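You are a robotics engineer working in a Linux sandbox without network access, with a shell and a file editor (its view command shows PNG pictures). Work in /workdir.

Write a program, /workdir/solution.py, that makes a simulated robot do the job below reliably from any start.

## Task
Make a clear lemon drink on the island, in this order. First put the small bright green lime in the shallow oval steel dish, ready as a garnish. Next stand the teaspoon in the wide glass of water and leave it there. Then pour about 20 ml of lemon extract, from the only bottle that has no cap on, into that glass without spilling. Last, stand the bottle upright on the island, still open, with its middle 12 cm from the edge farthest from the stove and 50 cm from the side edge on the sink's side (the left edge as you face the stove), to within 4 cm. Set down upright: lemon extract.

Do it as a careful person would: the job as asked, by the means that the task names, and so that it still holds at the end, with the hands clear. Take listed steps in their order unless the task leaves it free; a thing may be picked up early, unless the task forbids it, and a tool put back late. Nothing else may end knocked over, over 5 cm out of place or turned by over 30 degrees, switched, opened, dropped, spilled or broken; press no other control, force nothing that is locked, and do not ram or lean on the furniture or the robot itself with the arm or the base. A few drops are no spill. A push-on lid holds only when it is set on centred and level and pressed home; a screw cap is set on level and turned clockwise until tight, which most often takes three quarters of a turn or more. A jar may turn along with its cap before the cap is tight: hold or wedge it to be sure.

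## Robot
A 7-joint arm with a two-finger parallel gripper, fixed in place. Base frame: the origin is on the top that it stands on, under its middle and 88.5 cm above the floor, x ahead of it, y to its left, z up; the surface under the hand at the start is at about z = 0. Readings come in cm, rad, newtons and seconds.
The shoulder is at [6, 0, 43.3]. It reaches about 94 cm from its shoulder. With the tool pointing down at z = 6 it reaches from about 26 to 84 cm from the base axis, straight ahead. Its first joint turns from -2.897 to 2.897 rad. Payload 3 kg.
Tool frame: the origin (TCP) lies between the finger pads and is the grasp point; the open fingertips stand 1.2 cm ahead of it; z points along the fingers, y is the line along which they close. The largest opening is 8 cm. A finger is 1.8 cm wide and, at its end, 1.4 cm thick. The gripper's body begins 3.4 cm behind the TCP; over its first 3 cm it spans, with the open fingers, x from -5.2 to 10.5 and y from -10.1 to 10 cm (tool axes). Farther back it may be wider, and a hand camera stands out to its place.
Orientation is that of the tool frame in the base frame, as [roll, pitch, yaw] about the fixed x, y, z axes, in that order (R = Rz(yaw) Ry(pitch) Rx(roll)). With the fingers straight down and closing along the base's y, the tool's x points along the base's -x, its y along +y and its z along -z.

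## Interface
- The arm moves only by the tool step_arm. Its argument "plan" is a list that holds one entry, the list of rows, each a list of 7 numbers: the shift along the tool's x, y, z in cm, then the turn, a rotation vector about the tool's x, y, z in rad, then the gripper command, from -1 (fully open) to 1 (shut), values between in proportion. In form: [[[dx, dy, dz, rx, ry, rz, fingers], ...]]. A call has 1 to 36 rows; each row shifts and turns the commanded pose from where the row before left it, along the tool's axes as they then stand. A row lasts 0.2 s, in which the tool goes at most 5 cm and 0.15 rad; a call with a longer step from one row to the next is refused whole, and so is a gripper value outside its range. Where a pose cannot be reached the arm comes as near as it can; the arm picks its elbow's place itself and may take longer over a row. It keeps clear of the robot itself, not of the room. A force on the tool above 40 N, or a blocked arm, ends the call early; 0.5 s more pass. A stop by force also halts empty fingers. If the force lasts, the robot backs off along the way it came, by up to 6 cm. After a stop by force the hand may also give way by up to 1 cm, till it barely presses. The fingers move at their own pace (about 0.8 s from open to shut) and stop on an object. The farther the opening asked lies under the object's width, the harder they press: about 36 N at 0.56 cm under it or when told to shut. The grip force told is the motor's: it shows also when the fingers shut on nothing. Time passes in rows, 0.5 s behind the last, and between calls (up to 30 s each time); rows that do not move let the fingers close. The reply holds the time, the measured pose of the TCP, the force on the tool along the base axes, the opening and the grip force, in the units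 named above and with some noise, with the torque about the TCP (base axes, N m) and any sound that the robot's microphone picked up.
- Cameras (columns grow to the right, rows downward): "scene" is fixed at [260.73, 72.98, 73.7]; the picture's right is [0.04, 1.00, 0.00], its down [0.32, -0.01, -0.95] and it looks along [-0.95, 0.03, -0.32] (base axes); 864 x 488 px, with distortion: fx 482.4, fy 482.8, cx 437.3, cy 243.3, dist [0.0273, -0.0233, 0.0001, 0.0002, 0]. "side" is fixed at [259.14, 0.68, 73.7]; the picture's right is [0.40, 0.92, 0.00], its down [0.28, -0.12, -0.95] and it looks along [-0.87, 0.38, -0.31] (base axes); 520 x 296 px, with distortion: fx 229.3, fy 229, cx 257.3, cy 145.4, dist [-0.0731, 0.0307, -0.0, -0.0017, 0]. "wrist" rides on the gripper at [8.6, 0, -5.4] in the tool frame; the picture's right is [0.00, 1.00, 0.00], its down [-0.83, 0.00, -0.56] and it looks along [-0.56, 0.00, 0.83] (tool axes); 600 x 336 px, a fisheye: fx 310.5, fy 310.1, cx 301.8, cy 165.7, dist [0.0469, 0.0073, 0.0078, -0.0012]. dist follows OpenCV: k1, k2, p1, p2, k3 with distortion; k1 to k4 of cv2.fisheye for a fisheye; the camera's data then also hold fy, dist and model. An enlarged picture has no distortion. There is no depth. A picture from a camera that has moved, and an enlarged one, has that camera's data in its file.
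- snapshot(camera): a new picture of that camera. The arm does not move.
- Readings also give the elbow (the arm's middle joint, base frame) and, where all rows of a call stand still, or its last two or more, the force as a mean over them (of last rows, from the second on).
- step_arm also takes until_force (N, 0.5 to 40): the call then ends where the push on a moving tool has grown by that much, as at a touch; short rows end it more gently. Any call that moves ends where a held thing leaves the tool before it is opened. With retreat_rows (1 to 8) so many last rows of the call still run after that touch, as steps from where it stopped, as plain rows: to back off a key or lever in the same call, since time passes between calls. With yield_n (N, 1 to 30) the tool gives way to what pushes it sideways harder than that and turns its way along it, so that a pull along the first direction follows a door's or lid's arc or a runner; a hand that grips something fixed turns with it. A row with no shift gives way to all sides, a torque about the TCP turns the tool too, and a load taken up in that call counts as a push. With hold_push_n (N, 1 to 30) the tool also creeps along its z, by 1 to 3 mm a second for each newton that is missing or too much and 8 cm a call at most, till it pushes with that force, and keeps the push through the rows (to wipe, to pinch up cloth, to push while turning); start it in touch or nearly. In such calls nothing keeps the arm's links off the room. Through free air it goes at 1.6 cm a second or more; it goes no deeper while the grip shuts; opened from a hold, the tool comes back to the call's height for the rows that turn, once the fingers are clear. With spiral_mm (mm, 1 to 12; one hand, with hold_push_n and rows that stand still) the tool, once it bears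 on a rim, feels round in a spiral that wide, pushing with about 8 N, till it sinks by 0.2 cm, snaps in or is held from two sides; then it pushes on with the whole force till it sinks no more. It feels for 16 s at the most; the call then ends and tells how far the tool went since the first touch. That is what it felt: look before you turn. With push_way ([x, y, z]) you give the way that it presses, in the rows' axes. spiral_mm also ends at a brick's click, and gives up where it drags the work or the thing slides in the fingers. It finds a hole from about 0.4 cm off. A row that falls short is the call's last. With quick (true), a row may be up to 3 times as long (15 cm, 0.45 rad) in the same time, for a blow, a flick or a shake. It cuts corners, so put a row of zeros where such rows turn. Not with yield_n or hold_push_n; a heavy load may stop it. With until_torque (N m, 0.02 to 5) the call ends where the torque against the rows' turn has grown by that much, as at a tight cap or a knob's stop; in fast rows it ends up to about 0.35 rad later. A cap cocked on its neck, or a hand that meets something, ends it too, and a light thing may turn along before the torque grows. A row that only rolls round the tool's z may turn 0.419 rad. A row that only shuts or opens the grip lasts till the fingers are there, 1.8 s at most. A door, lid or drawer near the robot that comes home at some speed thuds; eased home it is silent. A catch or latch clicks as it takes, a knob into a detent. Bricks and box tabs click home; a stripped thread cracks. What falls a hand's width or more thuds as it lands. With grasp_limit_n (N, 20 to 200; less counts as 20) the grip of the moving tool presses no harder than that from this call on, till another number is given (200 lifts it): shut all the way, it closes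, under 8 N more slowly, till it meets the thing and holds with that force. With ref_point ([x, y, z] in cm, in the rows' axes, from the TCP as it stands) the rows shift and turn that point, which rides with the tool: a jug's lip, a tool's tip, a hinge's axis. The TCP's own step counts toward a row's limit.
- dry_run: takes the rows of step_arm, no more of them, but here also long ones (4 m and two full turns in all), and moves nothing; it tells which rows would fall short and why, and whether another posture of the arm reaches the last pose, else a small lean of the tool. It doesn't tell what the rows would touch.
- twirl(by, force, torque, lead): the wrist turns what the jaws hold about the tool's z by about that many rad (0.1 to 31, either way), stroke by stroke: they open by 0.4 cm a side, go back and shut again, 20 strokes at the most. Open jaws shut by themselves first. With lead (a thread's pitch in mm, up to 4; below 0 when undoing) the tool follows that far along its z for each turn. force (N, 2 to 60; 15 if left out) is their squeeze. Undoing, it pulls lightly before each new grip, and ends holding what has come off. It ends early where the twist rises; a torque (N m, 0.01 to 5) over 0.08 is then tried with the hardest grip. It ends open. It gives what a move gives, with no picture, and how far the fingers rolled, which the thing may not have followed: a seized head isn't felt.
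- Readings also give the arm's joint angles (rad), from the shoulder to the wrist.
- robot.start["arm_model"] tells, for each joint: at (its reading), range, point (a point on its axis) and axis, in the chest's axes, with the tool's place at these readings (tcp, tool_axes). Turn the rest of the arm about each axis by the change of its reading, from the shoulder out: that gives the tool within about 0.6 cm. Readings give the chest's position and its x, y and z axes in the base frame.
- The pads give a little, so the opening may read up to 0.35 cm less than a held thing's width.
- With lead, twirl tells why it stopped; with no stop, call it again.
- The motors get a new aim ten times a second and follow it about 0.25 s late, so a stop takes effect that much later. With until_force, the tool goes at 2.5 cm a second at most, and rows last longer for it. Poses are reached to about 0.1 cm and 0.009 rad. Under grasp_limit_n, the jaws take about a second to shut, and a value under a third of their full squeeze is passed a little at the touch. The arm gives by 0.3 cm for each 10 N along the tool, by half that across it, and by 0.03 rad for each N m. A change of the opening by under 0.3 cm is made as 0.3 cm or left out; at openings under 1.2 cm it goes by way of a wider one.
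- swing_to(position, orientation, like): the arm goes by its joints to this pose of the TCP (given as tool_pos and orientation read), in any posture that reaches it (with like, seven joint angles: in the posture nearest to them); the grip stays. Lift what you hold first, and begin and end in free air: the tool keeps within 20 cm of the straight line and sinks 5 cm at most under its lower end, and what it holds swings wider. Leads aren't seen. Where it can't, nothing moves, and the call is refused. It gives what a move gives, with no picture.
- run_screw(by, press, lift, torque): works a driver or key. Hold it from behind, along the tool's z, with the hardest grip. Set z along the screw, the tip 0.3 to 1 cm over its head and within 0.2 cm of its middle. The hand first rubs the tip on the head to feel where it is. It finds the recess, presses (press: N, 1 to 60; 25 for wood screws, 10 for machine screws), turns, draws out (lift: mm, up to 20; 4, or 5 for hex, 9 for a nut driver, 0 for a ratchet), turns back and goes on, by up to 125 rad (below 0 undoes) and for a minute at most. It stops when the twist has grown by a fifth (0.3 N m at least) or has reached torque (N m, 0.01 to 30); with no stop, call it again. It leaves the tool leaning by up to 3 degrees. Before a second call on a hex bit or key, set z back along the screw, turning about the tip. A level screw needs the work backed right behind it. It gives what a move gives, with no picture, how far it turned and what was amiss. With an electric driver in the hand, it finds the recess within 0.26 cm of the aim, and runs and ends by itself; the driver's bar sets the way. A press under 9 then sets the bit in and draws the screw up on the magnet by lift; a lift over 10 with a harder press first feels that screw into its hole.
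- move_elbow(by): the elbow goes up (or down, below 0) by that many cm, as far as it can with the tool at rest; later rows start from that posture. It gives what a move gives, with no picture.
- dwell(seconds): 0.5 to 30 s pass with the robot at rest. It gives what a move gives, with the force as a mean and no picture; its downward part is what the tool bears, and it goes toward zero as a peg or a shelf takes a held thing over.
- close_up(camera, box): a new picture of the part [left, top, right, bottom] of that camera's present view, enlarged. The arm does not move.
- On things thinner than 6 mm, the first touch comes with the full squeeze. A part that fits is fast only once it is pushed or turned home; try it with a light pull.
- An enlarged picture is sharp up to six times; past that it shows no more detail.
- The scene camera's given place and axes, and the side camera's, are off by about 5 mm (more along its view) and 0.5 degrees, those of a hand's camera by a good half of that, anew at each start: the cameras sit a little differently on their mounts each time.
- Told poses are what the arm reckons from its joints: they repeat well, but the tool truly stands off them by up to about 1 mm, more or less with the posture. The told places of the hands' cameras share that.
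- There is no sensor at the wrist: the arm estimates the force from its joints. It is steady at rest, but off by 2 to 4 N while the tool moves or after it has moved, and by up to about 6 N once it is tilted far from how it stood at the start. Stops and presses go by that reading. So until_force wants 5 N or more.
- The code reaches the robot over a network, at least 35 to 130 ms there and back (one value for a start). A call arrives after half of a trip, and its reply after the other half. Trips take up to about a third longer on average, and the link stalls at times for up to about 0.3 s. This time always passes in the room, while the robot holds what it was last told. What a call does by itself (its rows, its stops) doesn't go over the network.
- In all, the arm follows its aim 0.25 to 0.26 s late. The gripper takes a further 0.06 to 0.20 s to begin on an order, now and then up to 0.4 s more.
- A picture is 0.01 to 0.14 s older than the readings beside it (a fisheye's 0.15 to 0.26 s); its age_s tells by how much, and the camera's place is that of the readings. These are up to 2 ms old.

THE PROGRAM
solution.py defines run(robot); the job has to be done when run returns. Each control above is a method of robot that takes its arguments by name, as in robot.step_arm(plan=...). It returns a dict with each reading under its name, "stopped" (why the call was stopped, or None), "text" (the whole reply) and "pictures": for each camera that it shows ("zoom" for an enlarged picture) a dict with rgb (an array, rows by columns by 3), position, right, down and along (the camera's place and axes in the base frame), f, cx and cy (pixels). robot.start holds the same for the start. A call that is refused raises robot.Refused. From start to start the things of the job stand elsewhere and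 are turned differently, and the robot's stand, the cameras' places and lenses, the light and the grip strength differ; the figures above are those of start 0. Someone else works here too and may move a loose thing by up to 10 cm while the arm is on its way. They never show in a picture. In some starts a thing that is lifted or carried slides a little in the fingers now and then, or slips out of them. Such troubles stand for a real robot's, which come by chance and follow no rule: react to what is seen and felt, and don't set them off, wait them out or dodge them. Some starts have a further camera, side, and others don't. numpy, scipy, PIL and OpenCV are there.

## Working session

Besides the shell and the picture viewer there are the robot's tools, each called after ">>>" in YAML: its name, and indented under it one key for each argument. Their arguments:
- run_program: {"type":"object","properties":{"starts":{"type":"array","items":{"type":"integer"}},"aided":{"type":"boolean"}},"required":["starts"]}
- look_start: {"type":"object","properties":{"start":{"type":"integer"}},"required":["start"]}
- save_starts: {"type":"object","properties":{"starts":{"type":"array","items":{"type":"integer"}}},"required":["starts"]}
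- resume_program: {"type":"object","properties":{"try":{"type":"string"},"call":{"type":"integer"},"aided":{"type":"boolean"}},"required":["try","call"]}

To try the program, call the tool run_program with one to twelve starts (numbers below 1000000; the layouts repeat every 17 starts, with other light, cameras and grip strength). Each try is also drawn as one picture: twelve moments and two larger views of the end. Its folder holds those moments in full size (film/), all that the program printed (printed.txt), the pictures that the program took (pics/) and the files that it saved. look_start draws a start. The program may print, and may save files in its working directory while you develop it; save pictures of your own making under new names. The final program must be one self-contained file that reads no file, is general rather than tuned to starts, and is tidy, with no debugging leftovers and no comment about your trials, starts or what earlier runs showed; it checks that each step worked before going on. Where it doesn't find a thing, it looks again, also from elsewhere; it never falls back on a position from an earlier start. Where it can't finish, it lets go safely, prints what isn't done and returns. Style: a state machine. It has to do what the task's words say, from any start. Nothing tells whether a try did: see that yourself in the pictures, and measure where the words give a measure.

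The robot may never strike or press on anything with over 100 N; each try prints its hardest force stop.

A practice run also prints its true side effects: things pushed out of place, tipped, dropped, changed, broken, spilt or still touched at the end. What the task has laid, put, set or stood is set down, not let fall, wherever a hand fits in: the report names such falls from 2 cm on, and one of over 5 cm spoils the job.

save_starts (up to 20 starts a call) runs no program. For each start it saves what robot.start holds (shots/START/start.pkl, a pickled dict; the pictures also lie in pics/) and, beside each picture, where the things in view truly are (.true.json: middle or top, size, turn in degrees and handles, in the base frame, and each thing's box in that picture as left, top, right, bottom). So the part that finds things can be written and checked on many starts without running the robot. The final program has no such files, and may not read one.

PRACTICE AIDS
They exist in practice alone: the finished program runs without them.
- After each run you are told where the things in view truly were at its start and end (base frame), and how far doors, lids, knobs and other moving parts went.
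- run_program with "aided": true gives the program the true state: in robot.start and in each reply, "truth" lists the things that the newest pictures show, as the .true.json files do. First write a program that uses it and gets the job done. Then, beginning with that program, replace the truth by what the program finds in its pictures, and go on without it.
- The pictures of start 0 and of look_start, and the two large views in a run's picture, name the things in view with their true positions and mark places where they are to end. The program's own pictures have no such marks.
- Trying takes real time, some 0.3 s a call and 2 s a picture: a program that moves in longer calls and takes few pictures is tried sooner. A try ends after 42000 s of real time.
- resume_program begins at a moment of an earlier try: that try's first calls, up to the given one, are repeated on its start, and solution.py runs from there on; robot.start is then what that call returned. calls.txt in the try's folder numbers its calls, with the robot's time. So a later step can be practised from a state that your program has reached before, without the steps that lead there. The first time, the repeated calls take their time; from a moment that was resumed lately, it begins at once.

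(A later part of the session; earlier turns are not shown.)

```bash
cd /workdir && cat src/d_plan.py src/z_debug.py; cat build.sh lg.sh
```

```text
# ---------------------------------------------------------------- keeping clear

HAND_BALLS = np.array(
    [(0, y, -5.5, 2.15) for y in np.linspace(-8.2, 8.2, 11)]
    + [(0, y, -8.0, 3.0) for y in np.linspace(-7.4, 7.4, 7)]
    + [(x, y, -4.4, 1.0) for x in (-1, 1) for y in (-9.3, 9.3)]
    + [(0, 0, z, 4.9) for z in (-14, -17.5, -21, -25)]
    + [(-3.5, 0, -6.0, 2.1), (-3.5, 0, -8.0, 2.1), (8.9, 0, -5.7, 2.4), (6.0, 0, -8.0, 1.3),
       (-4.2, -4.2, -13.0, 3.0), (0, 8.0, -11.5, 2.0)])

SLIDE = 3.0  # how far a held thing may sink in the fingers unnoticed


def finger_balls(opening):
    return np.array([(0, side * (opening / 2 + out), z, radius) for side in (-1, 1)
                     for out, z, radius in ((0.7, 0.3, 0.95), (1.3, -1.2, 1.1), (1.7, -2.6, 1.2))])


class World:
    """Where the things of the job are, and how far any point is from what stands on the island."""

    def __init__(self):
        self.island = None
        self.things = {}
        self.field = None

    def cylinders(self, name):
        """Upright cylinders (x, y, radius, top) that cover a thing."""
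        xy, angle, _ = self.things[name]
        along = bearing(angle)[:2]
        if name == "lime":
            return [(*xy, 2.7, LIME_HEIGHT + DISH_FLOOR)]
        if name == "dish":
            return [(*(xy + k * along), radius, DISH_HEIGHT) for k, radius in ((-3, 3.7), (0, 4.55), (3, 3.7))]
        if name == "spoon":
            return [(*(xy + k * along), 1.5 if k > 3 else 0.8, 1.4) for k in np.linspace(-6.2, 5.6, 9)]
        if name == "standing spoon":
            xy = self.things["glass"].xy
            return [(x, y, 0.7, z + 0.5) for x, y, z in handle_line(xy, angle, 0.55, np.linspace(-1, 4.2, 5))]
        if name == "glass":
            return [(*xy, GLASS_RADIUS, GLASS_HEIGHT)]
        return [(*xy, BOTTLE_RADIUS, BOTTLE_SHOULDER + 0.5), (*xy, NECK_RADIUS + 0.1, BOTTLE_HEIGHT)]

    def map(self, views):
        """Notes what else stands about. A small clear glass shows only by its rim."""
        island = self.island
        self.grid = grid = Grid(island.corner - 2, island.corner + [116, 76], 0.5)
        heights = height_map(views, grid, [c for name in self.things for c in self.cylinders(name)])
        self.fill(heights * (island.inset(grid.at(0)) > 1.0))
        fine = Grid(island.corner, island.corner + [100, 55], 0.2)
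        fine.free = self.distance(fine.at(SMALL_GLASS_HEIGHT)) > 1.5
        small = find_glass(views, fine, SMALL_GLASS_RADIUS, SMALL_GLASS_HEIGHT)
        if small.score > 0.17:
            self.fill(np.maximum(self.heights, SMALL_GLASS_HEIGHT * grid.near(small.xy, SMALL_GLASS_RADIUS + 0.2)))

    def fill(self, heights):
        self.heights, cell = heights, self.grid.cell
        free = np.arange(0, 32, cell)[:, None, None] >= np.pad(heights, 1)
        self.field = ndimage.distance_transform_edt(free, sampling=cell).astype(np.float32) - cell / 2

    def distance(self, points, ignore=()):
        if self.field is None:
            return points[..., 2] - TALLEST
        cells = np.stack([points[..., 2], points[..., 1] - self.grid.low[1], points[..., 0] - self.grid.low[0]])
        cells = cells / self.grid.cell + np.reshape([0, 1, 1], (3,) + (1,) * (points.ndim - 1))
        inside = np.clip(cells.T, 0, np.array(self.field.shape) - 1).T
        nearest = np.hypot(ndimage.map_coordinates(self.field, inside, order=1),
                           np.linalg.norm(cells - inside, axis=0) * self.grid.cell)
        nearest[ndimage.map_coordinates(self.field, inside, order=0) < 0] = -0.5
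        for name in set(self.things) - set(ignore):
            for x, y, radius, top in self.cylinders(name):
                out, over = np.hypot(points[..., 0] - x, points[..., 1] - y) - radius, points[..., 2] - top
                gap = np.hypot(np.maximum(out, 0), np.maximum(over, 0)) + np.minimum(np.maximum(out, over), 0)
                nearest = np.minimum(nearest, gap)
        return nearest


# One way to do a step: what it costs as such, its legs, and what the step needs to know of it.
Option = namedtuple("Option", "cost legs detail", defaults=(None,))
Plan = namedtuple("Plan", "cost legs detail posture gap")


class Planner:
    """Picks among options the one that the arm runs easily and with room to spare."""

    BATCH = 40

    def __init__(self, arm, world):
        self.arm, self.world = arm, world

    @staticmethod
    def crowding(gap):
        return 0.5 * np.maximum(3.0 - gap, 0) + 4 * np.maximum(1.5 - gap, 0) + 20 * np.maximum(0.6 - gap, 0)

    def hand_gap(self, places, frames, opening, target, receiver):
        """Least room round the hand. It may touch the target; what it holds may near the receiver."""
        def gap(balls, ignore, drop=0.0):
            centres = places[:, None] + balls[:, :3] @ frames.transpose(0, 2, 1) - drop * UP
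            return self.world.distance(centres, ignore) - balls[:, 3], centres[..., 2] - balls[:, 3]

        room, height = gap(HAND_BALLS, [target])
        gaps = [room.min(), height.min() + 0.8]
        low = [name for name in ("dish", "spoon") if name == receiver]
        gaps.append(gap(finger_balls(opening), [target, *low])[0].min() + 0.5)
        if self.arm.load:
            gaps.append(gap(self.arm.load.balls, [target, receiver])[0].min() + 0.5)
            gaps.append(gap(self.arm.load.balls, [target, receiver], SLIDE)[0].min() + 1.0)
        return min(gaps)

    def exposure(self, places, frames, ignore):
        """How far the load travels over spots where it would not land on the bare top."""
        if not self.arm.load:
            return 0.0
        below = (places + frames @ self.arm.load.balls[:, :3].mean(0)) * [1, 1, 0]
        room = np.minimum(self.world.distance(below + 0.5 * UP, ignore), self.world.island.inset(below))
        return np.linalg.norm(np.diff(below, axis=0), axis=1) @ ramp(room[1:], 5.0, 1.0)

    def arm_gap(self, postures):
        """Least room round the wrist, the forearm and the elbow."""
        _, _, points, axes = self.arm.kinematics.forward(postures)
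        elbow, wrist, aside = points[:, 3], points[:, 5], axes[:, 5]
        centres = np.stack([wrist, wrist + 7 * aside, 0.7 * wrist + 0.3 * elbow + 6 * aside,
                            0.4 * wrist + 0.6 * elbow, elbow], 1)
        return (np.minimum(self.world.distance(centres), centres[..., 2]) - [7, 6.5, 6, 7.5, 10]).min(1)

    def arm_cost(self, paths, swung):
        """Follows the paths with the arm's model; gives their costs and first postures."""
        model = self.arm.kinematics
        longest = max(len(places) for places, _ in paths)
        places, frames = (np.array([part[np.minimum(np.arange(longest), len(part) - 1)] for part in parts])
                          for parts in zip(*paths))
        first = model.natural(places[:, 0], frames[:, 0]) if swung else np.tile(self.arm.joints, (len(paths), 1))
        least = 0.0 if swung else min(0.0, self.arm_gap(first)[0] - 0.3)
        q, strain, miss, gap = first, 0, 0, np.inf
        for k in range(longest):
            q, missed, J = model.solve(q, places[:, k], frames[:, k], 3, relax=0.02)
            strain, miss = np.maximum(strain, model.strain(q, J)), np.maximum(miss, missed)
            gap = np.minimum(gap, self.arm_gap(q))
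        return np.where((miss < 0.4) & (gap > least), strain + self.crowding(gap), np.inf), first

    def rank(self, options, target=None, receiver=None, opening=None, swung=False):
        """The best few plans. If swung, the arm is free to take any posture at the first leg's end."""
        options = [option for option in sorted(options, key=lambda option: option.cost)
                   if not any(self.arm.kinematics.too_far(leg.p, leg.R) for leg in option.legs)]
        opening = self.arm.opening if opening is None else opening
        p, R, _ = self.arm.pose
        least = 0.0 if swung else min(0.0, self.hand_gap(p[None], R[None], opening, target, receiver) - 0.3)
        plans, waiting = [], []
        while True:
            best = plans[0].cost if plans else np.inf
            for option in options[:4 * self.BATCH]:
                if option.cost < best:
                    start = option.legs[0] if swung else self.arm.pose
                    path = trace(start, option.legs, 1.5, 0.12)
                    gap = self.hand_gap(*path, opening, target, receiver)
                    if gap > least:
                        cost = option.cost + self.crowding(gap) + 0.1 * self.exposure(*path, [target, receiver])
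                        waiting.append((cost, gap, start, option))
            del options[:4 * self.BATCH]
            waiting = sorted((entry for entry in waiting if entry[0] < best), key=lambda entry: entry[0])
            if not waiting and not (options and options[0].cost < best):
                return plans[:6]
            batch, waiting = waiting[:self.BATCH], waiting[self.BATCH:]
            if batch:
                costs, postures = self.arm_cost([trace(start, option.legs, 5.0, 0.25)
                                                 for _, _, start, option in batch], swung)
                plans += [Plan(cost + extra, option.legs, option.detail, posture, gap)
                          for (cost, gap, _, option), extra, posture in zip(batch, costs, postures) if extra < np.inf]
                plans.sort(key=lambda plan: plan.cost)

    def choose(self, options, what, **context):
        """The best plan that the robot, too, finds in reach from where it stands."""
        for plan in self.rank(options, **context):
            if self.arm.reaches(plan.legs):
                return plan
        raise Trouble(f"no clear way to {what}")




# ================= development only
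import pickle, time, traceback
np.set_printoptions(precision=2, suppress=True, linewidth=170)
_log = open('log.txt', 'w', buffering=1); _print = print
def print(*a, **k): _print(*a, **k, file=_log)
_N = {'lime': 'lime', 'steel spoon rest': 'dish', 'teaspoon': 'spoon', 'tasting glass': 'glass', 'lemon extract bottle': 'bottle'}
PEEK = False
class Spy:
    def __init__(s, r):
        s.r = r; s.start = r.start; s.Refused = r.Refused; s.T = {}; s.n = 0; s.clock = 0; s.job = None; s.e = 9; s.dt = 0; s.see(r.start)
    def see(s, rep, quiet=False):
        s.clock = rep.get('clock', s.clock)
        if not rep.get('pictures'): return
        for t in rep.get('truth', []):
            if 'centre' not in t: continue
            n = _N.get(t['name'], t['name'])
            if n in ('avocado', 'orange', 'tomato', 'lemon'): n += str(np.round(np.array(t['centre'][:2]) / 3))
            old = s.T.get(n); s.T[n] = t
            held = s.job and s.job.arm.load and s.job.arm.load.name == n
            if held:
                p, R, _ = s.job.arm.pose
                L = s.job.arm.load; c = (np.array(t['centre']) - p) @ R; e = (c - L.p) @ L.R - [0, 0, {'lime': 2.3, 'spoon': 0.7, 'bottle': 5.35}[n]]
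                tl = math.degrees(math.acos(min(1, (R @ L.R)[2, 2])))
                if np.linalg.norm(e - s.e) > 0.25 or abs(t['tilt'] - tl - s.dt) > 2: print(f"      [held #{s.n} t={s.clock} {n} off (own axes) {e} tilt {t['tilt']} vs {tl:.0f} open {s.job.arm.opening}]"); s.e = e; s.dt = t['tilt'] - tl
                if 'wrist' in rep['pictures']: pickle.dump(dict(cam=rep['pictures']['wrist'], pose=(p, R), load=tuple(L), truth=t, opening=s.job.arm.opening), open(f'held_{s.n:03d}_{n}.pkl', 'wb'))
            elif old and np.linalg.norm(np.subtract(old['centre'], t['centre'])) > 0.25:
                print(f"      [TRUTH t={s.clock} {n}: {old['centre']} -> {t['centre']} yaw {t['yaw']} tilt {t['tilt']}]")
    def __getattr__(s, name):
        f = getattr(s.r, name)
        def call(**kw):
            s.n += 1
            rep = f(**kw); s.see(rep, quiet=False)
            if PEEK and name == 'step_arm' and s.job.arm.load and rep['opening'] > 0.2 and len(kw['plan'][0]) > 3: s.job.arm.note(rep); s.r.dwell(seconds=0.5); s.n += 1; s.snapshot(camera='wrist')
            if rep.get('stopped') and 'as was asked' not in rep['stopped']: print(f"      [call {s.n} {name} stopped: {rep['stopped'][:90]} at {rep['tool_pos']} F {rep['ft_force']}]")
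            for l in rep['text'].split('\n'):
                if 'sound' in l or 'heard' in l or 'microphone' in l: print('      [', l, ']')
            if name == 'dry_run' and 'every row is in reach' not in rep['text']: print('      [dry]', rep['text'][:300].replace('\n', ' | '))
            return rep
        return call
    def zoom(s, P, half):
        c = s.start['pictures'].get('scene') if s.start.get('pictures') else None
        if c is None: c = s.start.setdefault('pictures', {})['scene'] = s.snapshot(camera='scene')['pictures']['scene']
        d = np.asarray(P) - c['position']; z = d @ c['along']; u = c['cx'] + c['f'] * (d @ c['right']) / z; v = c['cy'] + c['f'] * (d @ c['down']) / z; h = half * c['f'] / z
        H, W = c['rgb'].shape[:2]
        try: return s.close_up(camera='scene', box=[int(max(0, u - h)), int(max(0, v - h)), int(min(W, u + h)), int(min(H, v + h))])['pictures']['zoom']
        except s.Refused: return None
def _wrap(cls, name, after=None, before=None):
    f = getattr(cls, name)
    def g(self, *a, **k):
        if before: before(self, *a, **k)
        t = time.process_time(); r = f(self, *a, **k)
        if after: after(self, r, time.process_time() - t, *a, **k)
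        return r
    setattr(cls, name, g)
def _err(job, n):
    t = job.robot.T.get(n); x = job.world.things[n]
    o = f"{n} {x.xy} a{math.degrees(x.angle):.0f} s{x.score:.2f}"
    if t: o += f" err {x.xy - t['centre'][:2]} {(math.degrees(x.angle) - t['yaw'] + 90) % 180 - 90 if x.angle else 0:.0f}"
    return o
def _state(n):
    def before(job):
        print(f"== {n} call {job.robot.n} t={job.robot.clock}")
        try: pickle.dump(dict(world=job.world, island=job.world.island, load=job.arm.load and tuple(job.arm.load), done=job.done, joints=job.arm.joints, pose=tuple(job.arm.pose), opening=job.arm.opening, grip=job.arm.grip) | dict(world=None, island=job.world.island and vars(job.world.island), things={k: tuple(v) for k, v in job.world.things.items()}, heights=getattr(job.world, 'heights', None)), open(f'state_{job.robot.n:03d}_{n}.pkl', 'wb'))
        except Exception as e: print('nopickle', e)
    _wrap(Job, n, before=before)
for _n in ('survey pick_lime place_lime check_lime pick_spoon place_spoon check_spoon pick_bottle pour place_bottle check_bottle set_aside clear_hand').split(): _state(_n)
_wrap(Job, 'survey', after=lambda job, r, t: print('   corner', job.world.island.corner, f'cpu {t:.0f}', '\n   ' + '\n   '.join(_err(job, n) for n in job.world.things)))
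_wrap(Job, 'sight', after=lambda job, r, t, n: print(f'   sight #{job.robot.n}', _err(job, n), f'shift {r:.2f}'))
_wrap(Job, 'check_spoon', after=lambda job, r, t: print('   ', _err(job, 'standing spoon'), job.robot.T.get('spoon')))
_wrap(Job, 'shut', after=lambda job, r, t, *a: print('   gripped', job.arm.load.width, job.arm.load.p))
def _ranked(pl, r, t, options, **k):
    if not r: print('   plan: none', len(options)); return
    p = r[0]; e = p.legs[2]
    print(f"   plan of {len(options)} cpu {t:.1f}: cost {p.cost:.2f} gap {p.gap:.1f} head {math.degrees(wrap(heading_of(e.R))):.0f} pitch {math.degrees(pitch_of(e.R)):.0f} z {p.legs[1].p[2]:.0f} twist {math.degrees(sum(l.twist for l in p.legs)):.0f} legs {len(p.legs)} detail {np.round(np.degrees(p.detail)) if p.detail is not None and not isinstance(p.detail, Sighting) else p.detail}")
_wrap(Planner, 'rank', after=_ranked)
_wrap(Arm, 'feel', after=lambda arm, r, t, leg, step: print(f'   feel short {r:.2f} at {arm.pose.p}'))
def _watch(name, show):
    f = globals()[name]
    def g(*a):
        r = f(*a); print('   ' + show(r, *a)); return r
    globals()[name] = g
_watch('water_between', lambda r, a, b: f'tilt {math.degrees(JOB.tilt):.1f} level {b:.3f} poured {r:.1f}')
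_watch('height_error', lambda r, v, xy: f'height error {r:.2f} water {xy}')
_watch('outline_fit', lambda r, v, fr, c, sh: f'outline #{JOB.robot.n} n{len(c)} best {r.max():.2f} at {sh[r.argmax()]} in place {r[sh[:, 2] > -0.9].max():.2f}')
def run(robot):
    global JOB
    spy = Spy(robot); JOB = job = spy.job = Job(spy)
    job.run()
    print('END', spy.n, spy.clock, sorted(job.done)); _print('END', sorted(job.done), {k: v for k, v in job.visits.items() if v > 1})
#!/bin/bash
cd /workdir; cat src/a_head.py src/b_arm.py src/c_see.py src/d_plan.py src/e_job.py > solution.py
cp solution.py dev/sol.py
if [ -n "$1" ]; then cat src/z_debug.py >> solution.py; fi
if [ -n "$2" ]; then cat $2 >> solution.py; fi
python3 -m py_compile solution.py
#!/bin/bash
# lg.sh N [grep pattern]: logs of run number N
for d in /workdir/runs/$(printf %03d $1)_start*; do echo "#### $d"; grep -E "${2:-.}" $d/log.txt | cut -c1-${W:-170}; done
```

```bash
cd /workdir && cat src/e_job.py
```

```text
# ---------------------------------------------------------------- the moves

HOVER = 27.0
LIME_GRIP_HEIGHT = 2.9
SPOON_GRIP_AT, SPOON_OPENING = -3.6, 3.6
BOTTLE_GRIP_HEIGHT, BOTTLE_GRIP_BACK = 4.5, 0.1
POUR_READY, POUR_FIRST, POUR_LIMIT = np.radians([56, 70, 108])
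MOST_ML_PER_RAD = 250.0  # a little more than the bottle gives when it is tilted further


def lime_grip(lime, turn, pitch):
    """Three poses, as for each grip: high above with the thing in view, close by, and the grip."""
    R, grip = tool_frame(lime.angle + turn, pitch), point(lime.xy, LIME_GRIP_HEIGHT)
    near = grip - 6.0 * R[:, 2] + 2.0 * UP
    return [Leg(point(near, HOVER), R), Leg(near, R), Leg(grip, R)]


def spoon_grip(spoon, pitch, backwards):
    """The lower corners of the fingertips come down to the top on both sides of the handle."""
    R = tool_frame(spoon.angle + math.pi * backwards, pitch)
    grip = point(spoon.xy, 0.1) + (-1.0 if backwards else SPOON_GRIP_AT) * bearing(spoon.angle) - R @ [-0.9, 0, 1.2]
    return [Leg(point(grip, HOVER), R), Leg(grip + 7.0 * UP, R), Leg(grip, R)]


def bottle_grip(bottle, heading, pitch, back):
    R = tool_frame(heading, pitch)
    grip = point(bottle.xy, BOTTLE_GRIP_HEIGHT) - BOTTLE_GRIP_BACK * bearing(heading)
    return [Leg(point(grip, HOVER) - 14.0 * bearing(heading), R), Leg(grip - back * R[:, 2], R), Leg(grip, R)]


def spoon_in_glass(glass, load, lean_to, lean, roll):
    """The pose in which the held spoon leans in the glass, its tip just over the floor."""
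    *tip, radius = BALLS["spoon"][-1]
    R = rotation((lean_to + math.pi) * UP) @ rotation([0, math.pi / 2 - lean, 0]) @ rotation([roll, 0, 0])
    return load.put(tip, point(glass.xy, GLASS_FLOOR + radius + 0.25) - 1.0 * bearing(lean_to), R)


def pour_pose(xy, load, heading, towards, tilt):
    """The pose in which the held bottle is tilted towards the glass at xy, its lip low over it."""
    tilts = np.radians([0, 30, 56, 70, 85])
    place = (point(xy, np.interp(tilt, tilts, [17.5, 15.8, 13.2, 12.0, 11.1]))
             - np.interp(tilt, tilts, [8.0, 4.0, 1.0, 0.8, 0.6]) * bearing(towards))
    lip = BOTTLE_HEIGHT * UP + NECK_RADIUS * bearing(towards - heading)
    return load.put(lip, place, rotation(tilt * bearing(towards + math.pi / 2)) @ rotation(heading * UP))


def pour_ways():
    """Costs, headings of the hand and directions of the tilt."""
    return [(0.05 * abs(abs(aside) - 46), heading, heading + math.radians(aside))
            for heading in degrees(0, 360, 15) for aside in (-70, -58, -46, -34, 34, 46, 58, 70)]


def pour_legs(xy, load, heading, towards):
    return [pour_pose(xy, load, heading, towards, tilt) for tilt in np.radians([0, 30, 56, 70, 85, 98])]


def carries(start, end, heights, shoulder):
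    """Costs and legs of ways from pose to pose: up, across at some height, and down.

    A hand that has to turn far may also do so close to the robot, facing it.
    """
    turn = wrap(heading_of(end.R) - heading_of(start.R))
    outward = [math.atan2(*(p - shoulder)[1::-1]) for p in (start.p, (start.p + end.p) / 2, end.p)]
    ways = []
    for height, twist in itertools.product(heights, (turn, turn - math.copysign(2 * math.pi, turn))):
        if abs(twist) > 5.2:
            continue
        cost = 0.12 * (height - heights[0]) + 0.35 * abs(twist)
        up = Leg(point(start.p, max(start.p[2], height)), start.R)
        over = Leg(point(end.p, max(end.p[2], height)), end.R, twist)
        ways.append((cost, [up, over, end]))
        for azimuth in outward:
            part = (azimuth + math.pi - heading_of(start.R)) % math.copysign(2 * math.pi, twist)
            if abs(twist) > 1.2 and abs(part) < abs(twist):
                via = Leg(point(shoulder + 41.0 * bearing(azimuth), (up.p[2] + over.p[2]) / 2),
                          rotation(part * UP) @ start.R, part)
                ways.append((cost + 0.6, [up, via, over._replace(twist=twist - part), end]))
    return ways


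# ---------------------------------------------------------------- the job

CARRY_HEIGHTS = {None: (20,), "lime": (7, 12, 19), "spoon": (7, 12, 18), "bottle": (8.5, 13, 21)}
STEPS = ("put the lime in the dish", "stand the spoon in the glass",
         "pour the extract", "stand the bottle in its place")


class Job:
    """The state machine. Each state is a method that gives the name of the next one."""

    MOST_VISITS = 12
    MOST_FAILURES = 2

    def __init__(self, robot):
        self.robot = robot
        self.arm = Arm(robot)
        self.world = World()
        self.planner = Planner(self.arm, self.world)
        self.done = set()
        self.first_level = None
        self.tilt = POUR_FIRST
        self.failures = 0
        self.visits = Counter()

    def run(self):
        state = "survey"
        while state != "finished":
            self.visits[state] += 1
            if self.visits[state] > self.MOST_VISITS:
                self.give_up()
                break
            try:
                state = getattr(self, state)()
            except (Trouble, self.robot.Refused) as trouble:
                print(f"{state}: {trouble}")
                state = self.recover(state)
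        for number, step in enumerate(STEPS):
            if number not in self.done:
                print("not done:", step)

    def next_step(self):
        for number, state in enumerate(("pick_lime", "pick_spoon", "pick_bottle", "pick_bottle")):
            if number not in self.done:
                return state
        return "finished"

    # Looking

    def look(self):
        return self.arm.look().compare_with_wood(self.world.island)

    def swing_to(self, leg):
        """Brings the empty hand to a pose high over the island."""
        self.rise()
        self.arm.swing(leg, self.arm.kinematics.natural(leg.p[None], leg.R[None])[0])

    def rise(self, height=HOVER):
        if self.arm.pose.p[2] < height - 1:
            self.arm.move([Leg(point(self.arm.pose.p, height), self.arm.pose.R)])

    def overlook(self, places):
        """Views from high above the places, as near to them as the arm gets at ease."""
        views = []
        for xy in places:
            R = tool_frame(math.pi, math.radians(70 if xy[0] < 40 else 82))
            p = point(xy, 45.0) - R @ CAMERA_PLACE
            out = p[:2] - 12 * R[:2, 2] - self.arm.kinematics.shoulder[:2]
            p[:2] += out * (np.clip(np.linalg.norm(out), 32, 70) / np.linalg.norm(out) - 1)
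            try:
                self.swing_to(Leg(p, R))
            except self.robot.Refused:
                continue
            views.append(self.arm.look())
        return views

    def sight(self, name):
        """Looks for a thing round its last place, notes it, and gives how far it lies from there."""
        view, last = self.look(), self.world.things[name]
        if name == "bottle":
            seen, least = find_bottle_outline([view], last.xy), 0.3
        else:
            finder, least = FINDERS[name]
            seen = finder([view], Grid.around(last.xy, 21.0, 0.12))
        if seen.score < least or np.linalg.norm(seen.xy - last.xy) > 14:
            raise Trouble(f"the {name} does not show where it was")
        turned = wrap(seen.angle - last.angle) if name == "spoon" else wrap(2 * (seen.angle - last.angle)) / 2
        self.world.things[name] = seen._replace(angle=last.angle + turned)
        return np.linalg.norm(seen.xy - last.xy) + abs(turned) * (6.0 if name == "spoon" else 1.0)

    def inspect(self, name, headings=degrees(0, 360, 20)):
        """Brings the camera over a thing and sights it; tries other sides if it does not show."""
        load, tried = self.arm.load, []
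        target = point(self.world.things[name].xy, {"glass": 7.0, "bottle": 5.0}.get(name, 2.0))
        while True:
            options = []
            for heading, (cost, end) in ((h, pose) for h in headings for pose in self.look_poses(name, target, h)):
                cost += 0.03 * np.linalg.norm(end.p - self.arm.pose.p)
                cost += sum(8 * (abs(wrap(heading - h)) < 0.9) for h in tried)
                options += [Option(cost + extra, legs, heading) for extra, legs in self.carries(end)]
            plan = self.planner.choose(options, f"look at the {name}", target=load and load.name)
            self.arm.move(plan.legs, self.pace())
            tried.append(plan.detail)
            try:
                return self.sight(name)
            except Trouble:
                if len(tried) == 3 or self.arm.load is not load:
                    raise
                headings = degrees(0, 360, 20)

    def look_poses(self, name, target, heading):
        """Costs and poses from which the target shows beside what the hand holds."""
        load = self.arm.load
        if not load:
            frames = [tool_frame(heading, math.radians(pitch)) for pitch in ((30, 88) if name == "bottle" else (62, 78))]
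            return [(0.5 * k, Leg(aimed(R, target - 2.0 * R[:, 0], 32.0), R)) for k, R in enumerate(frames)]
        if load.name == "bottle":
            return [(0.1 * z, load.put(np.zeros(3), point(target, z) - back * bearing(heading), rotation(heading * UP)))
                    for z, back in ((7.0, 17.0), (11.0, 20.0), (17.0, 24.0))]
        frames = [tool_frame(heading, math.radians(pitch)) for pitch in (50, 65, 80)]
        shifts = [(0, -8.0, 0), (0, 8.0, 0)] if load.name == "spoon" else [(1.5, 0, 2.0)]
        return [(0.3 * k + 0.1 * far, Leg(aimed(R, target - R @ shift, far), R))
                for k, R in enumerate(frames) for shift in shifts for far in (22.0, 28.0)]

    def carries(self, end, heights=None):
        heights = heights or CARRY_HEIGHTS[self.arm.load and self.arm.load.name]
        return carries(self.arm.pose, end, heights, self.arm.kinematics.shoulder)

    def pace(self):
        return 0.55 if self.arm.load and self.arm.load.name == "bottle" else 0.9

    # Taking and letting go

    def approach(self, name, grip, ways, opening):
        """Brings the open hand close to a thing, planning anew whenever the thing has moved."""
        self.rise()
        self.arm.fingers(opening)
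        for _ in range(4):
            options = [Option(cost, grip(self.world.things[name], *way), way) for cost, *way in ways]
            for plan in self.planner.rank(options, target=name, swung=True)[:3]:
                try:
                    self.arm.swing(plan.legs[0], plan.posture)
                except self.robot.Refused:
                    continue
                if self.arm.reaches(plan.legs[1:]):
                    break
            else:
                raise Trouble(f"no clear way to take the {name}")
            if self.sight(name) < 1.2:
                self.arm.move(grip(self.world.things[name], *plan.detail)[1:2], 0.7)
                if self.sight(name) < 1.2:
                    return grip(self.world.things[name], *plan.detail)
                self.rise()
        raise Trouble(f"the {name} does not stay in its place")

    def shut(self, name, widths, force):
        """Grips the thing between the fingers, checks its width and lifts it off the top."""
        self.arm.fingers(0.0, grasp_limit_n=force)
        self.arm.wait(0.5)
        if not widths[0] < self.arm.opening < widths[1]:
            raise Trouble(f"the fingers did not shut on the {name}")
        self.arm.load = Load.taken(name, self.arm.opening, self.arm.pose, self.world.things[name])
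        self.failures = 0
        self.arm.move([Leg(self.arm.pose.p + 4.0 * UP, self.arm.pose.R)], 0.3)

    def check_grip(self):
        load = self.arm.load
        if has_slid(self.arm.look(at_load=True), load.name, load.frame(self.arm.pose)):
            self.failures = self.MOST_FAILURES
            raise Trouble(f"the {load.name} has slid in the fingers")

    def lower(self, leg, margin):
        """Lowers the load until it stands; raises if it meets something too high."""
        near = Leg(leg.p + (margin + 0.5) * UP, leg.R)
        if self.arm.pose.p[2] < near.p[2] or self.arm.feel(near, 0.5) < 0.6:
            self.arm.feel(Leg(leg.p - 0.8 * UP, leg.R), 0.2)
        if self.arm.pose.p[2] > leg.p[2] + margin:
            self.arm.move([Leg(self.arm.pose.p + 3.0 * UP, leg.R)], 0.3)
            raise Trouble("something is in the way below")

    def release(self, opening, away):
        self.arm.load = None
        self.arm.fingers(opening)
        self.arm.move(away, 0.4)

    def stand(self, spots, what):
        """Sets the load down as it was taken, at the best of the spots (cost, xy, heading)."""
        load, options = self.arm.load, []
        opening = min(FULL_OPENING, load.width + 3.5)
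        for (cost, xy, heading), back in itertools.product(spots, (4.5, 1.5)):
            end = load.put(np.zeros(3), point(xy, 0), rotation(heading * UP))
            clear = end.p - back * end.R[:, 2]
            away = [Leg(clear, end.R), Leg(point(clear, 20.0), end.R)]
            options += [Option(cost + extra + 0.6 * (back < 2), legs + away, Sighting(xy, heading, 0.0))
                        for extra, legs in self.carries(end)]
        plan = self.planner.choose(options, what, target=load.name, opening=opening)
        self.arm.move(plan.legs[:-3], self.pace())
        self.lower(plan.legs[-3], SLIDE + 0.5)
        self.world.things[load.name] = plan.detail
        higher = self.arm.pose.p - plan.legs[-3].p
        self.release(opening, [Leg(leg.p + higher, leg.R) for leg in plan.legs[-2:]])

    def put_aside(self):
        """Sets the load down on a free spot near the hand, where it is easy to take again."""
        load, spots = self.arm.load, []
        below = load.frame(self.arm.pose).p
        for xy in below[:2] + lattice(*[np.arange(-24, 25, 6.0)] * 2):
            out = xy - self.arm.kinematics.shoulder[:2]
            room = min(self.world.island.inset(xy), self.world.distance(point(xy, 1.0)[None], [load.name])[0])
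            cost = (0.1 * np.linalg.norm(xy - below[:2]) + 0.3 * max(abs(np.linalg.norm(out) - 56) - 10, 0)
                    + 0.5 * max(13.0 - room, 0))
            for heading in degrees(0, 360, 20) if room > 4.0 else ():
                askew = abs(wrap(heading - math.atan2(out[1], out[0]))) if load.name == "spoon" else 0.0
                spots.append((cost + 3.0 * max(askew - 1.0, 0), xy, heading))
        self.stand(sorted(spots, key=lambda spot: spot[0])[:300], "set it aside")

    # States

    def survey(self):
        """Finds the island's corner, the five things and what else stands in the way."""
        self.rise()
        self.arm.fingers(FULL_OPENING)
        shift = 4.0 * bearing(2.4 * self.visits["survey"])[:2] * (self.visits["survey"] > 1)
        views = self.overlook(np.array([(8, -38), (-14, -52), (-10, -66), (12, -64)]) + shift)
        self.world.island = self.world.island or find_island(views)
        if not self.world.island:
            raise Trouble("the island's corner does not show")
        views += self.overlook([self.world.island.place(*spot) + shift for spot in (
            (40, 4), (60, 8), (76, 22), (74, 44), (56, 46), (54, 26), (36, 24), (36, 44))])
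        for view in views:
            view.compare_with_wood(self.world.island)
        grid = Grid(self.world.island.corner, self.world.island.corner + [112, 62], 0.2)
        self.world.things = find_things(views, grid)
        self.world.map(views)
        self.review()
        return self.next_step()

    def goal(self):
        return self.world.island.place(GOAL_FROM_SIDE, GOAL_FROM_FAR)

    def review(self):
        """Ticks off the steps whose result shows in the latest sightings."""
        things = self.world.things
        off = rotation(-things["dish"].angle * UP) @ point(things["lime"].xy - things["dish"].xy, 0)
        results = {0: np.linalg.norm(off[:2] / DISH_AXES) < 0.6,
                   1: "standing spoon" in things,
                   3: 2 in self.done and np.linalg.norm(things["bottle"].xy - self.goal()) < GOAL_TOLERANCE - 0.5}
        self.done = (self.done & {2}) | {number for number, holds in results.items() if holds}

    def pick_lime(self):
        ways = [(0.03 * abs(off) + 0.03 * abs(80 - pitch), math.radians(off + half), math.radians(pitch))
                for off in (0, -15, 15, -30, 30, -50, 50, 90) for half in (0, 180) for pitch in (90, 75, 60, 45)]
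        legs = self.approach("lime", lime_grip, ways, FULL_OPENING)
        if self.arm.feel(legs[2], 0.35) > 0.6:
            raise Trouble("the hand met something on its way to the lime")
        self.shut("lime", (3.8, 6.3), 25.0)
        return "place_lime"

    def place_lime(self):
        self.inspect("dish")
        dish, load = self.world.things["dish"], self.arm.load
        options = []
        out = dish.xy - self.arm.kinematics.shoulder[:2]
        outward, taken = math.atan2(out[1], out[0]), pitch_of(load.R.T)
        for heading, pitch, short in itertools.product(outward + degrees(0, 360, 15),
                                                       np.radians([46, 52, 60, 75, 90]), (0.0, 1.0, 1.8)):
            end = load.put(BALLS["lime"][0, :3], point(dish.xy, LIME_HEIGHT / 2 + DISH_FLOOR) - short * bearing(outward),
                           tool_frame(heading, pitch) @ load.R)
            cost = 2.3 * abs(pitch - taken) + 0.6 * abs(math.cos(heading - dish.angle)) + short ** 2
            options += [Option(cost + extra, legs) for extra, legs in self.carries(end)]
        plan = self.planner.choose(options, "reach the dish", target="lime", receiver="dish", opening=6.5)
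        self.arm.move(plan.legs[:-1], self.pace())
        self.lower(plan.legs[-1], 2.0)
        self.world.things["lime"] = self.world.things["lime"]._replace(xy=dish.xy)
        self.release(load.width + 1.8, [Leg(self.arm.pose.p + 7.0 * UP, self.arm.pose.R)])
        return "check_lime"

    def check_lime(self):
        self.arm.fingers(FULL_OPENING)
        self.inspect("dish")
        self.sight("lime")
        self.review()
        return self.next_step()

    def pick_spoon(self):
        """A spoon that can only be taken backwards is first laid down the other way round."""
        ways = [(0.05 * abs(pitch - 58), math.radians(pitch), False) for pitch in (46, 52, 58, 64, 70, 76)]
        ways += [(8 + 0.05 * abs(pitch - 80), math.radians(pitch), True) for pitch in (60, 70, 80, 90)]
        _, near, grip = self.approach("spoon", spoon_grip, ways, SPOON_OPENING)
        self.arm.move([near, Leg(grip.p + 1.0 * UP, grip.R)], 0.4)
        self.arm.feel(Leg(grip.p - 0.5 * UP, grip.R), 0.1)
        if self.arm.pose.p[2] > grip.p[2] + 0.45:
            raise Trouble("the hand met something on its way to the spoon")
        self.arm.move([Leg(self.arm.pose.p + 0.05 * UP, grip.R)], 0.2)
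        self.shut("spoon", (0.2, 1.8), 40.0)
        return "place_spoon" if self.arm.load.R[2, 0] > 0.1 else "set_aside"

    def free_side(self):
        """The side of the glass where the spoon's handle is least in the way of the pour."""
        bottle, xy = self.world.things["bottle"], self.world.things["glass"].xy
        load = Load.taken("bottle", 2 * BOTTLE_RADIUS, bottle_grip(bottle, 0.0, math.radians(22), 0.0)[2], bottle)
        options = [Option(cost, pour_legs(xy, load, *way), way) for cost, *way in pour_ways()]
        plans = Planner(Arm(self.robot), self.world).rank(options, target="bottle", opening=4.6, swung=True)
        if not plans:
            raise Trouble("no clear way to pour")
        heading, towards = plans[0].detail
        return towards + math.copysign(math.pi / 2, heading - towards)

    def place_spoon(self):
        confirmed = self.inspect("glass") < 1.0 and self.failures > 0
        self.check_grip()
        side = self.free_side()
        glass, load = self.world.things["glass"], self.arm.load
        options = []
        for lean_to, lean, roll in itertools.product(side + degrees(-180, 180, 15), (20, 12), (0, -35, 35, -70, 70)):
            inside = spoon_in_glass(glass, load, lean_to, math.radians(lean), math.radians(roll))
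            above = Leg(inside.p + (GLASS_HEIGHT + 1.2) * UP, inside.R)
            away = Leg(inside.p - 3.0 * inside.R[:, 2] + 2.0 * UP, inside.R)
            cost = 2.5 * abs(wrap(lean_to - side)) + 0.02 * abs(roll) + 0.1 * (20 - lean)
            options += [Option(cost + extra, [*legs, inside, away], lean_to)
                        for extra, legs in self.carries(above, (above.p[2],))]
        plan = self.planner.choose(options, "reach the glass", target="spoon", receiver="glass", opening=2.4)
        *carry, inside, away = plan.legs
        self.arm.move(carry, 0.7)
        self.check_grip()
        if self.arm.feel(inside, 0.4) > 1.5 or not (confirmed or glass_stands_at(self.arm.look(), glass.xy)):
            self.arm.move([Leg(carry[-1].p, carry[-1].R)], 0.4)
            raise Trouble("the spoon did not go into the glass")
        del self.world.things["spoon"]
        self.world.things["standing spoon"] = Sighting(glass.xy, plan.detail, 0.0)
        self.release(2.4, [away, Leg(point(away.p, 22.0), away.R)])
        return "check_spoon"

    def check_spoon(self):
        self.arm.fingers(FULL_OPENING)
        self.inspect("glass")
        views = [self.look()]
        self.arm.move([Leg(self.arm.pose.p + 9.0 * self.arm.pose.R[:, 1], self.arm.pose.R)])
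        handle = find_standing_spoon([*views, self.look()], self.world.things["glass"].xy)
        if handle.score < HANDLE_SHOWS:
            raise Trouble("the spoon does not show in the glass")
        self.world.things["standing spoon"] = handle
        self.review()
        return self.next_step()

    def pick_bottle(self):
        ways = [(0.25 * abs(pitch - 21) + 0.3 * (7 - back), heading, math.radians(pitch), back)
                for heading in degrees(0, 360, 10) for pitch in (19, 23, 27) for back in (7.0, 5.0)]
        _, near, grip = self.approach("bottle", bottle_grip, ways, FULL_OPENING)
        self.arm.move([near], 0.4)
        if self.arm.feel(grip, 0.35) > 0.6:
            raise Trouble("the hand met something on its way to the bottle")
        self.shut("bottle", (4.2, 5.1), 200.0)
        self.tilt = max(POUR_FIRST, self.tilt - 0.07)
        return "place_bottle" if 2 in self.done else "pour"

    def plan_pour(self):
        options = []
        for cost, *way in pour_ways():
            upright, *tilted = pour_legs(self.world.things["glass"].xy, self.arm.load, *way)
            options += [Option(cost + extra, legs + tilted, way) for extra, legs in self.carries(upright)]
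        return self.planner.choose(options, "pour", target="bottle", receiver="glass")

    def pour(self):
        self.inspect("glass", self.plan_pour().detail[0] + degrees(-30, 31, 15))
        self.check_grip()
        plan, xy, load = self.plan_pour(), self.world.things["glass"].xy, self.arm.load
        self.arm.move(plan.legs[:-5], self.pace())
        self.check_grip()
        upright, half_way, ready = pour_legs(xy, load, *plan.detail)[:3]
        self.arm.move([half_way, ready], 0.4)
        try:
            self.dose(xy, lambda tilt: pour_pose(xy, load, *plan.detail, tilt))
        finally:
            self.arm.move([ready, half_way, upright], 0.4)
        self.done.add(2)
        return "place_bottle"

    def dose(self, xy, pose):
        """Tilts a little further each time, and back to read the water's level, till the dose is in."""
        view = self.arm.look(2.0)
        error = height_error(view, find_water(view, xy))
        while True:
            level = find_water(view, xy, error)[2]
            self.first_level = self.first_level or level
            missing = DOSE_ML - water_between(self.first_level, level)
            if missing < 1.5:
                return
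            if self.tilt > POUR_LIMIT:
                raise Trouble("the bottle gives no more")
            self.tilt += min(missing, DOSE_ML) / MOST_ML_PER_RAD
            way = [pose(tilt) for tilt in np.linspace(POUR_READY, self.tilt - 0.1, 4)]
            self.arm.move(way[1:], 0.45)
            self.arm.move([pose(self.tilt)], 0.1)
            self.arm.wait(3.0)
            self.arm.move(way[::-1], 0.45)
            view = self.arm.look(2.5)

    def place_bottle(self):
        spots = [(far * far, self.goal() + far * bearing(angle)[:2])
                 for far in (1.3, 2.4) for angle in degrees(0, 360, 45)]
        self.stand([(*spot, heading) for spot in [(0.0, self.goal()), *spots] for heading in degrees(0, 360, 15)],
                   "stand the bottle in its place")
        return "check_bottle"

    def check_bottle(self):
        self.inspect("bottle")
        self.review()
        return self.next_step()

    def recover(self, state):
        """After trouble: tries the state again while the load is held, else looks round anew."""
        self.failures += 1
        if self.arm.load:
            return state if self.failures < self.MOST_FAILURES and not state.startswith("pick") else "set_aside"
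        return "clear_hand"

    def set_aside(self):
        self.put_aside()
        return "survey"

    def clear_hand(self):
        p, R, _ = self.arm.pose
        if p[2] < HOVER - 1:
            self.release(np.clip(self.arm.opening + 2.5, 2.4, FULL_OPENING), [Leg(p - 2.0 * R[:, 2] + 0.5 * UP, R)])
        return "survey"

    def give_up(self):
        """Leaves the hand empty and clear."""
        try:
            if self.arm.load:
                self.put_aside()
            self.rise()
        except (Trouble, self.robot.Refused) as trouble:
            print(f"giving up: {trouble}")


def run(robot):
    Job(robot).run()
```

```bash
cd /workdir && ./build.sh debug && echo built
```

```text
built
```

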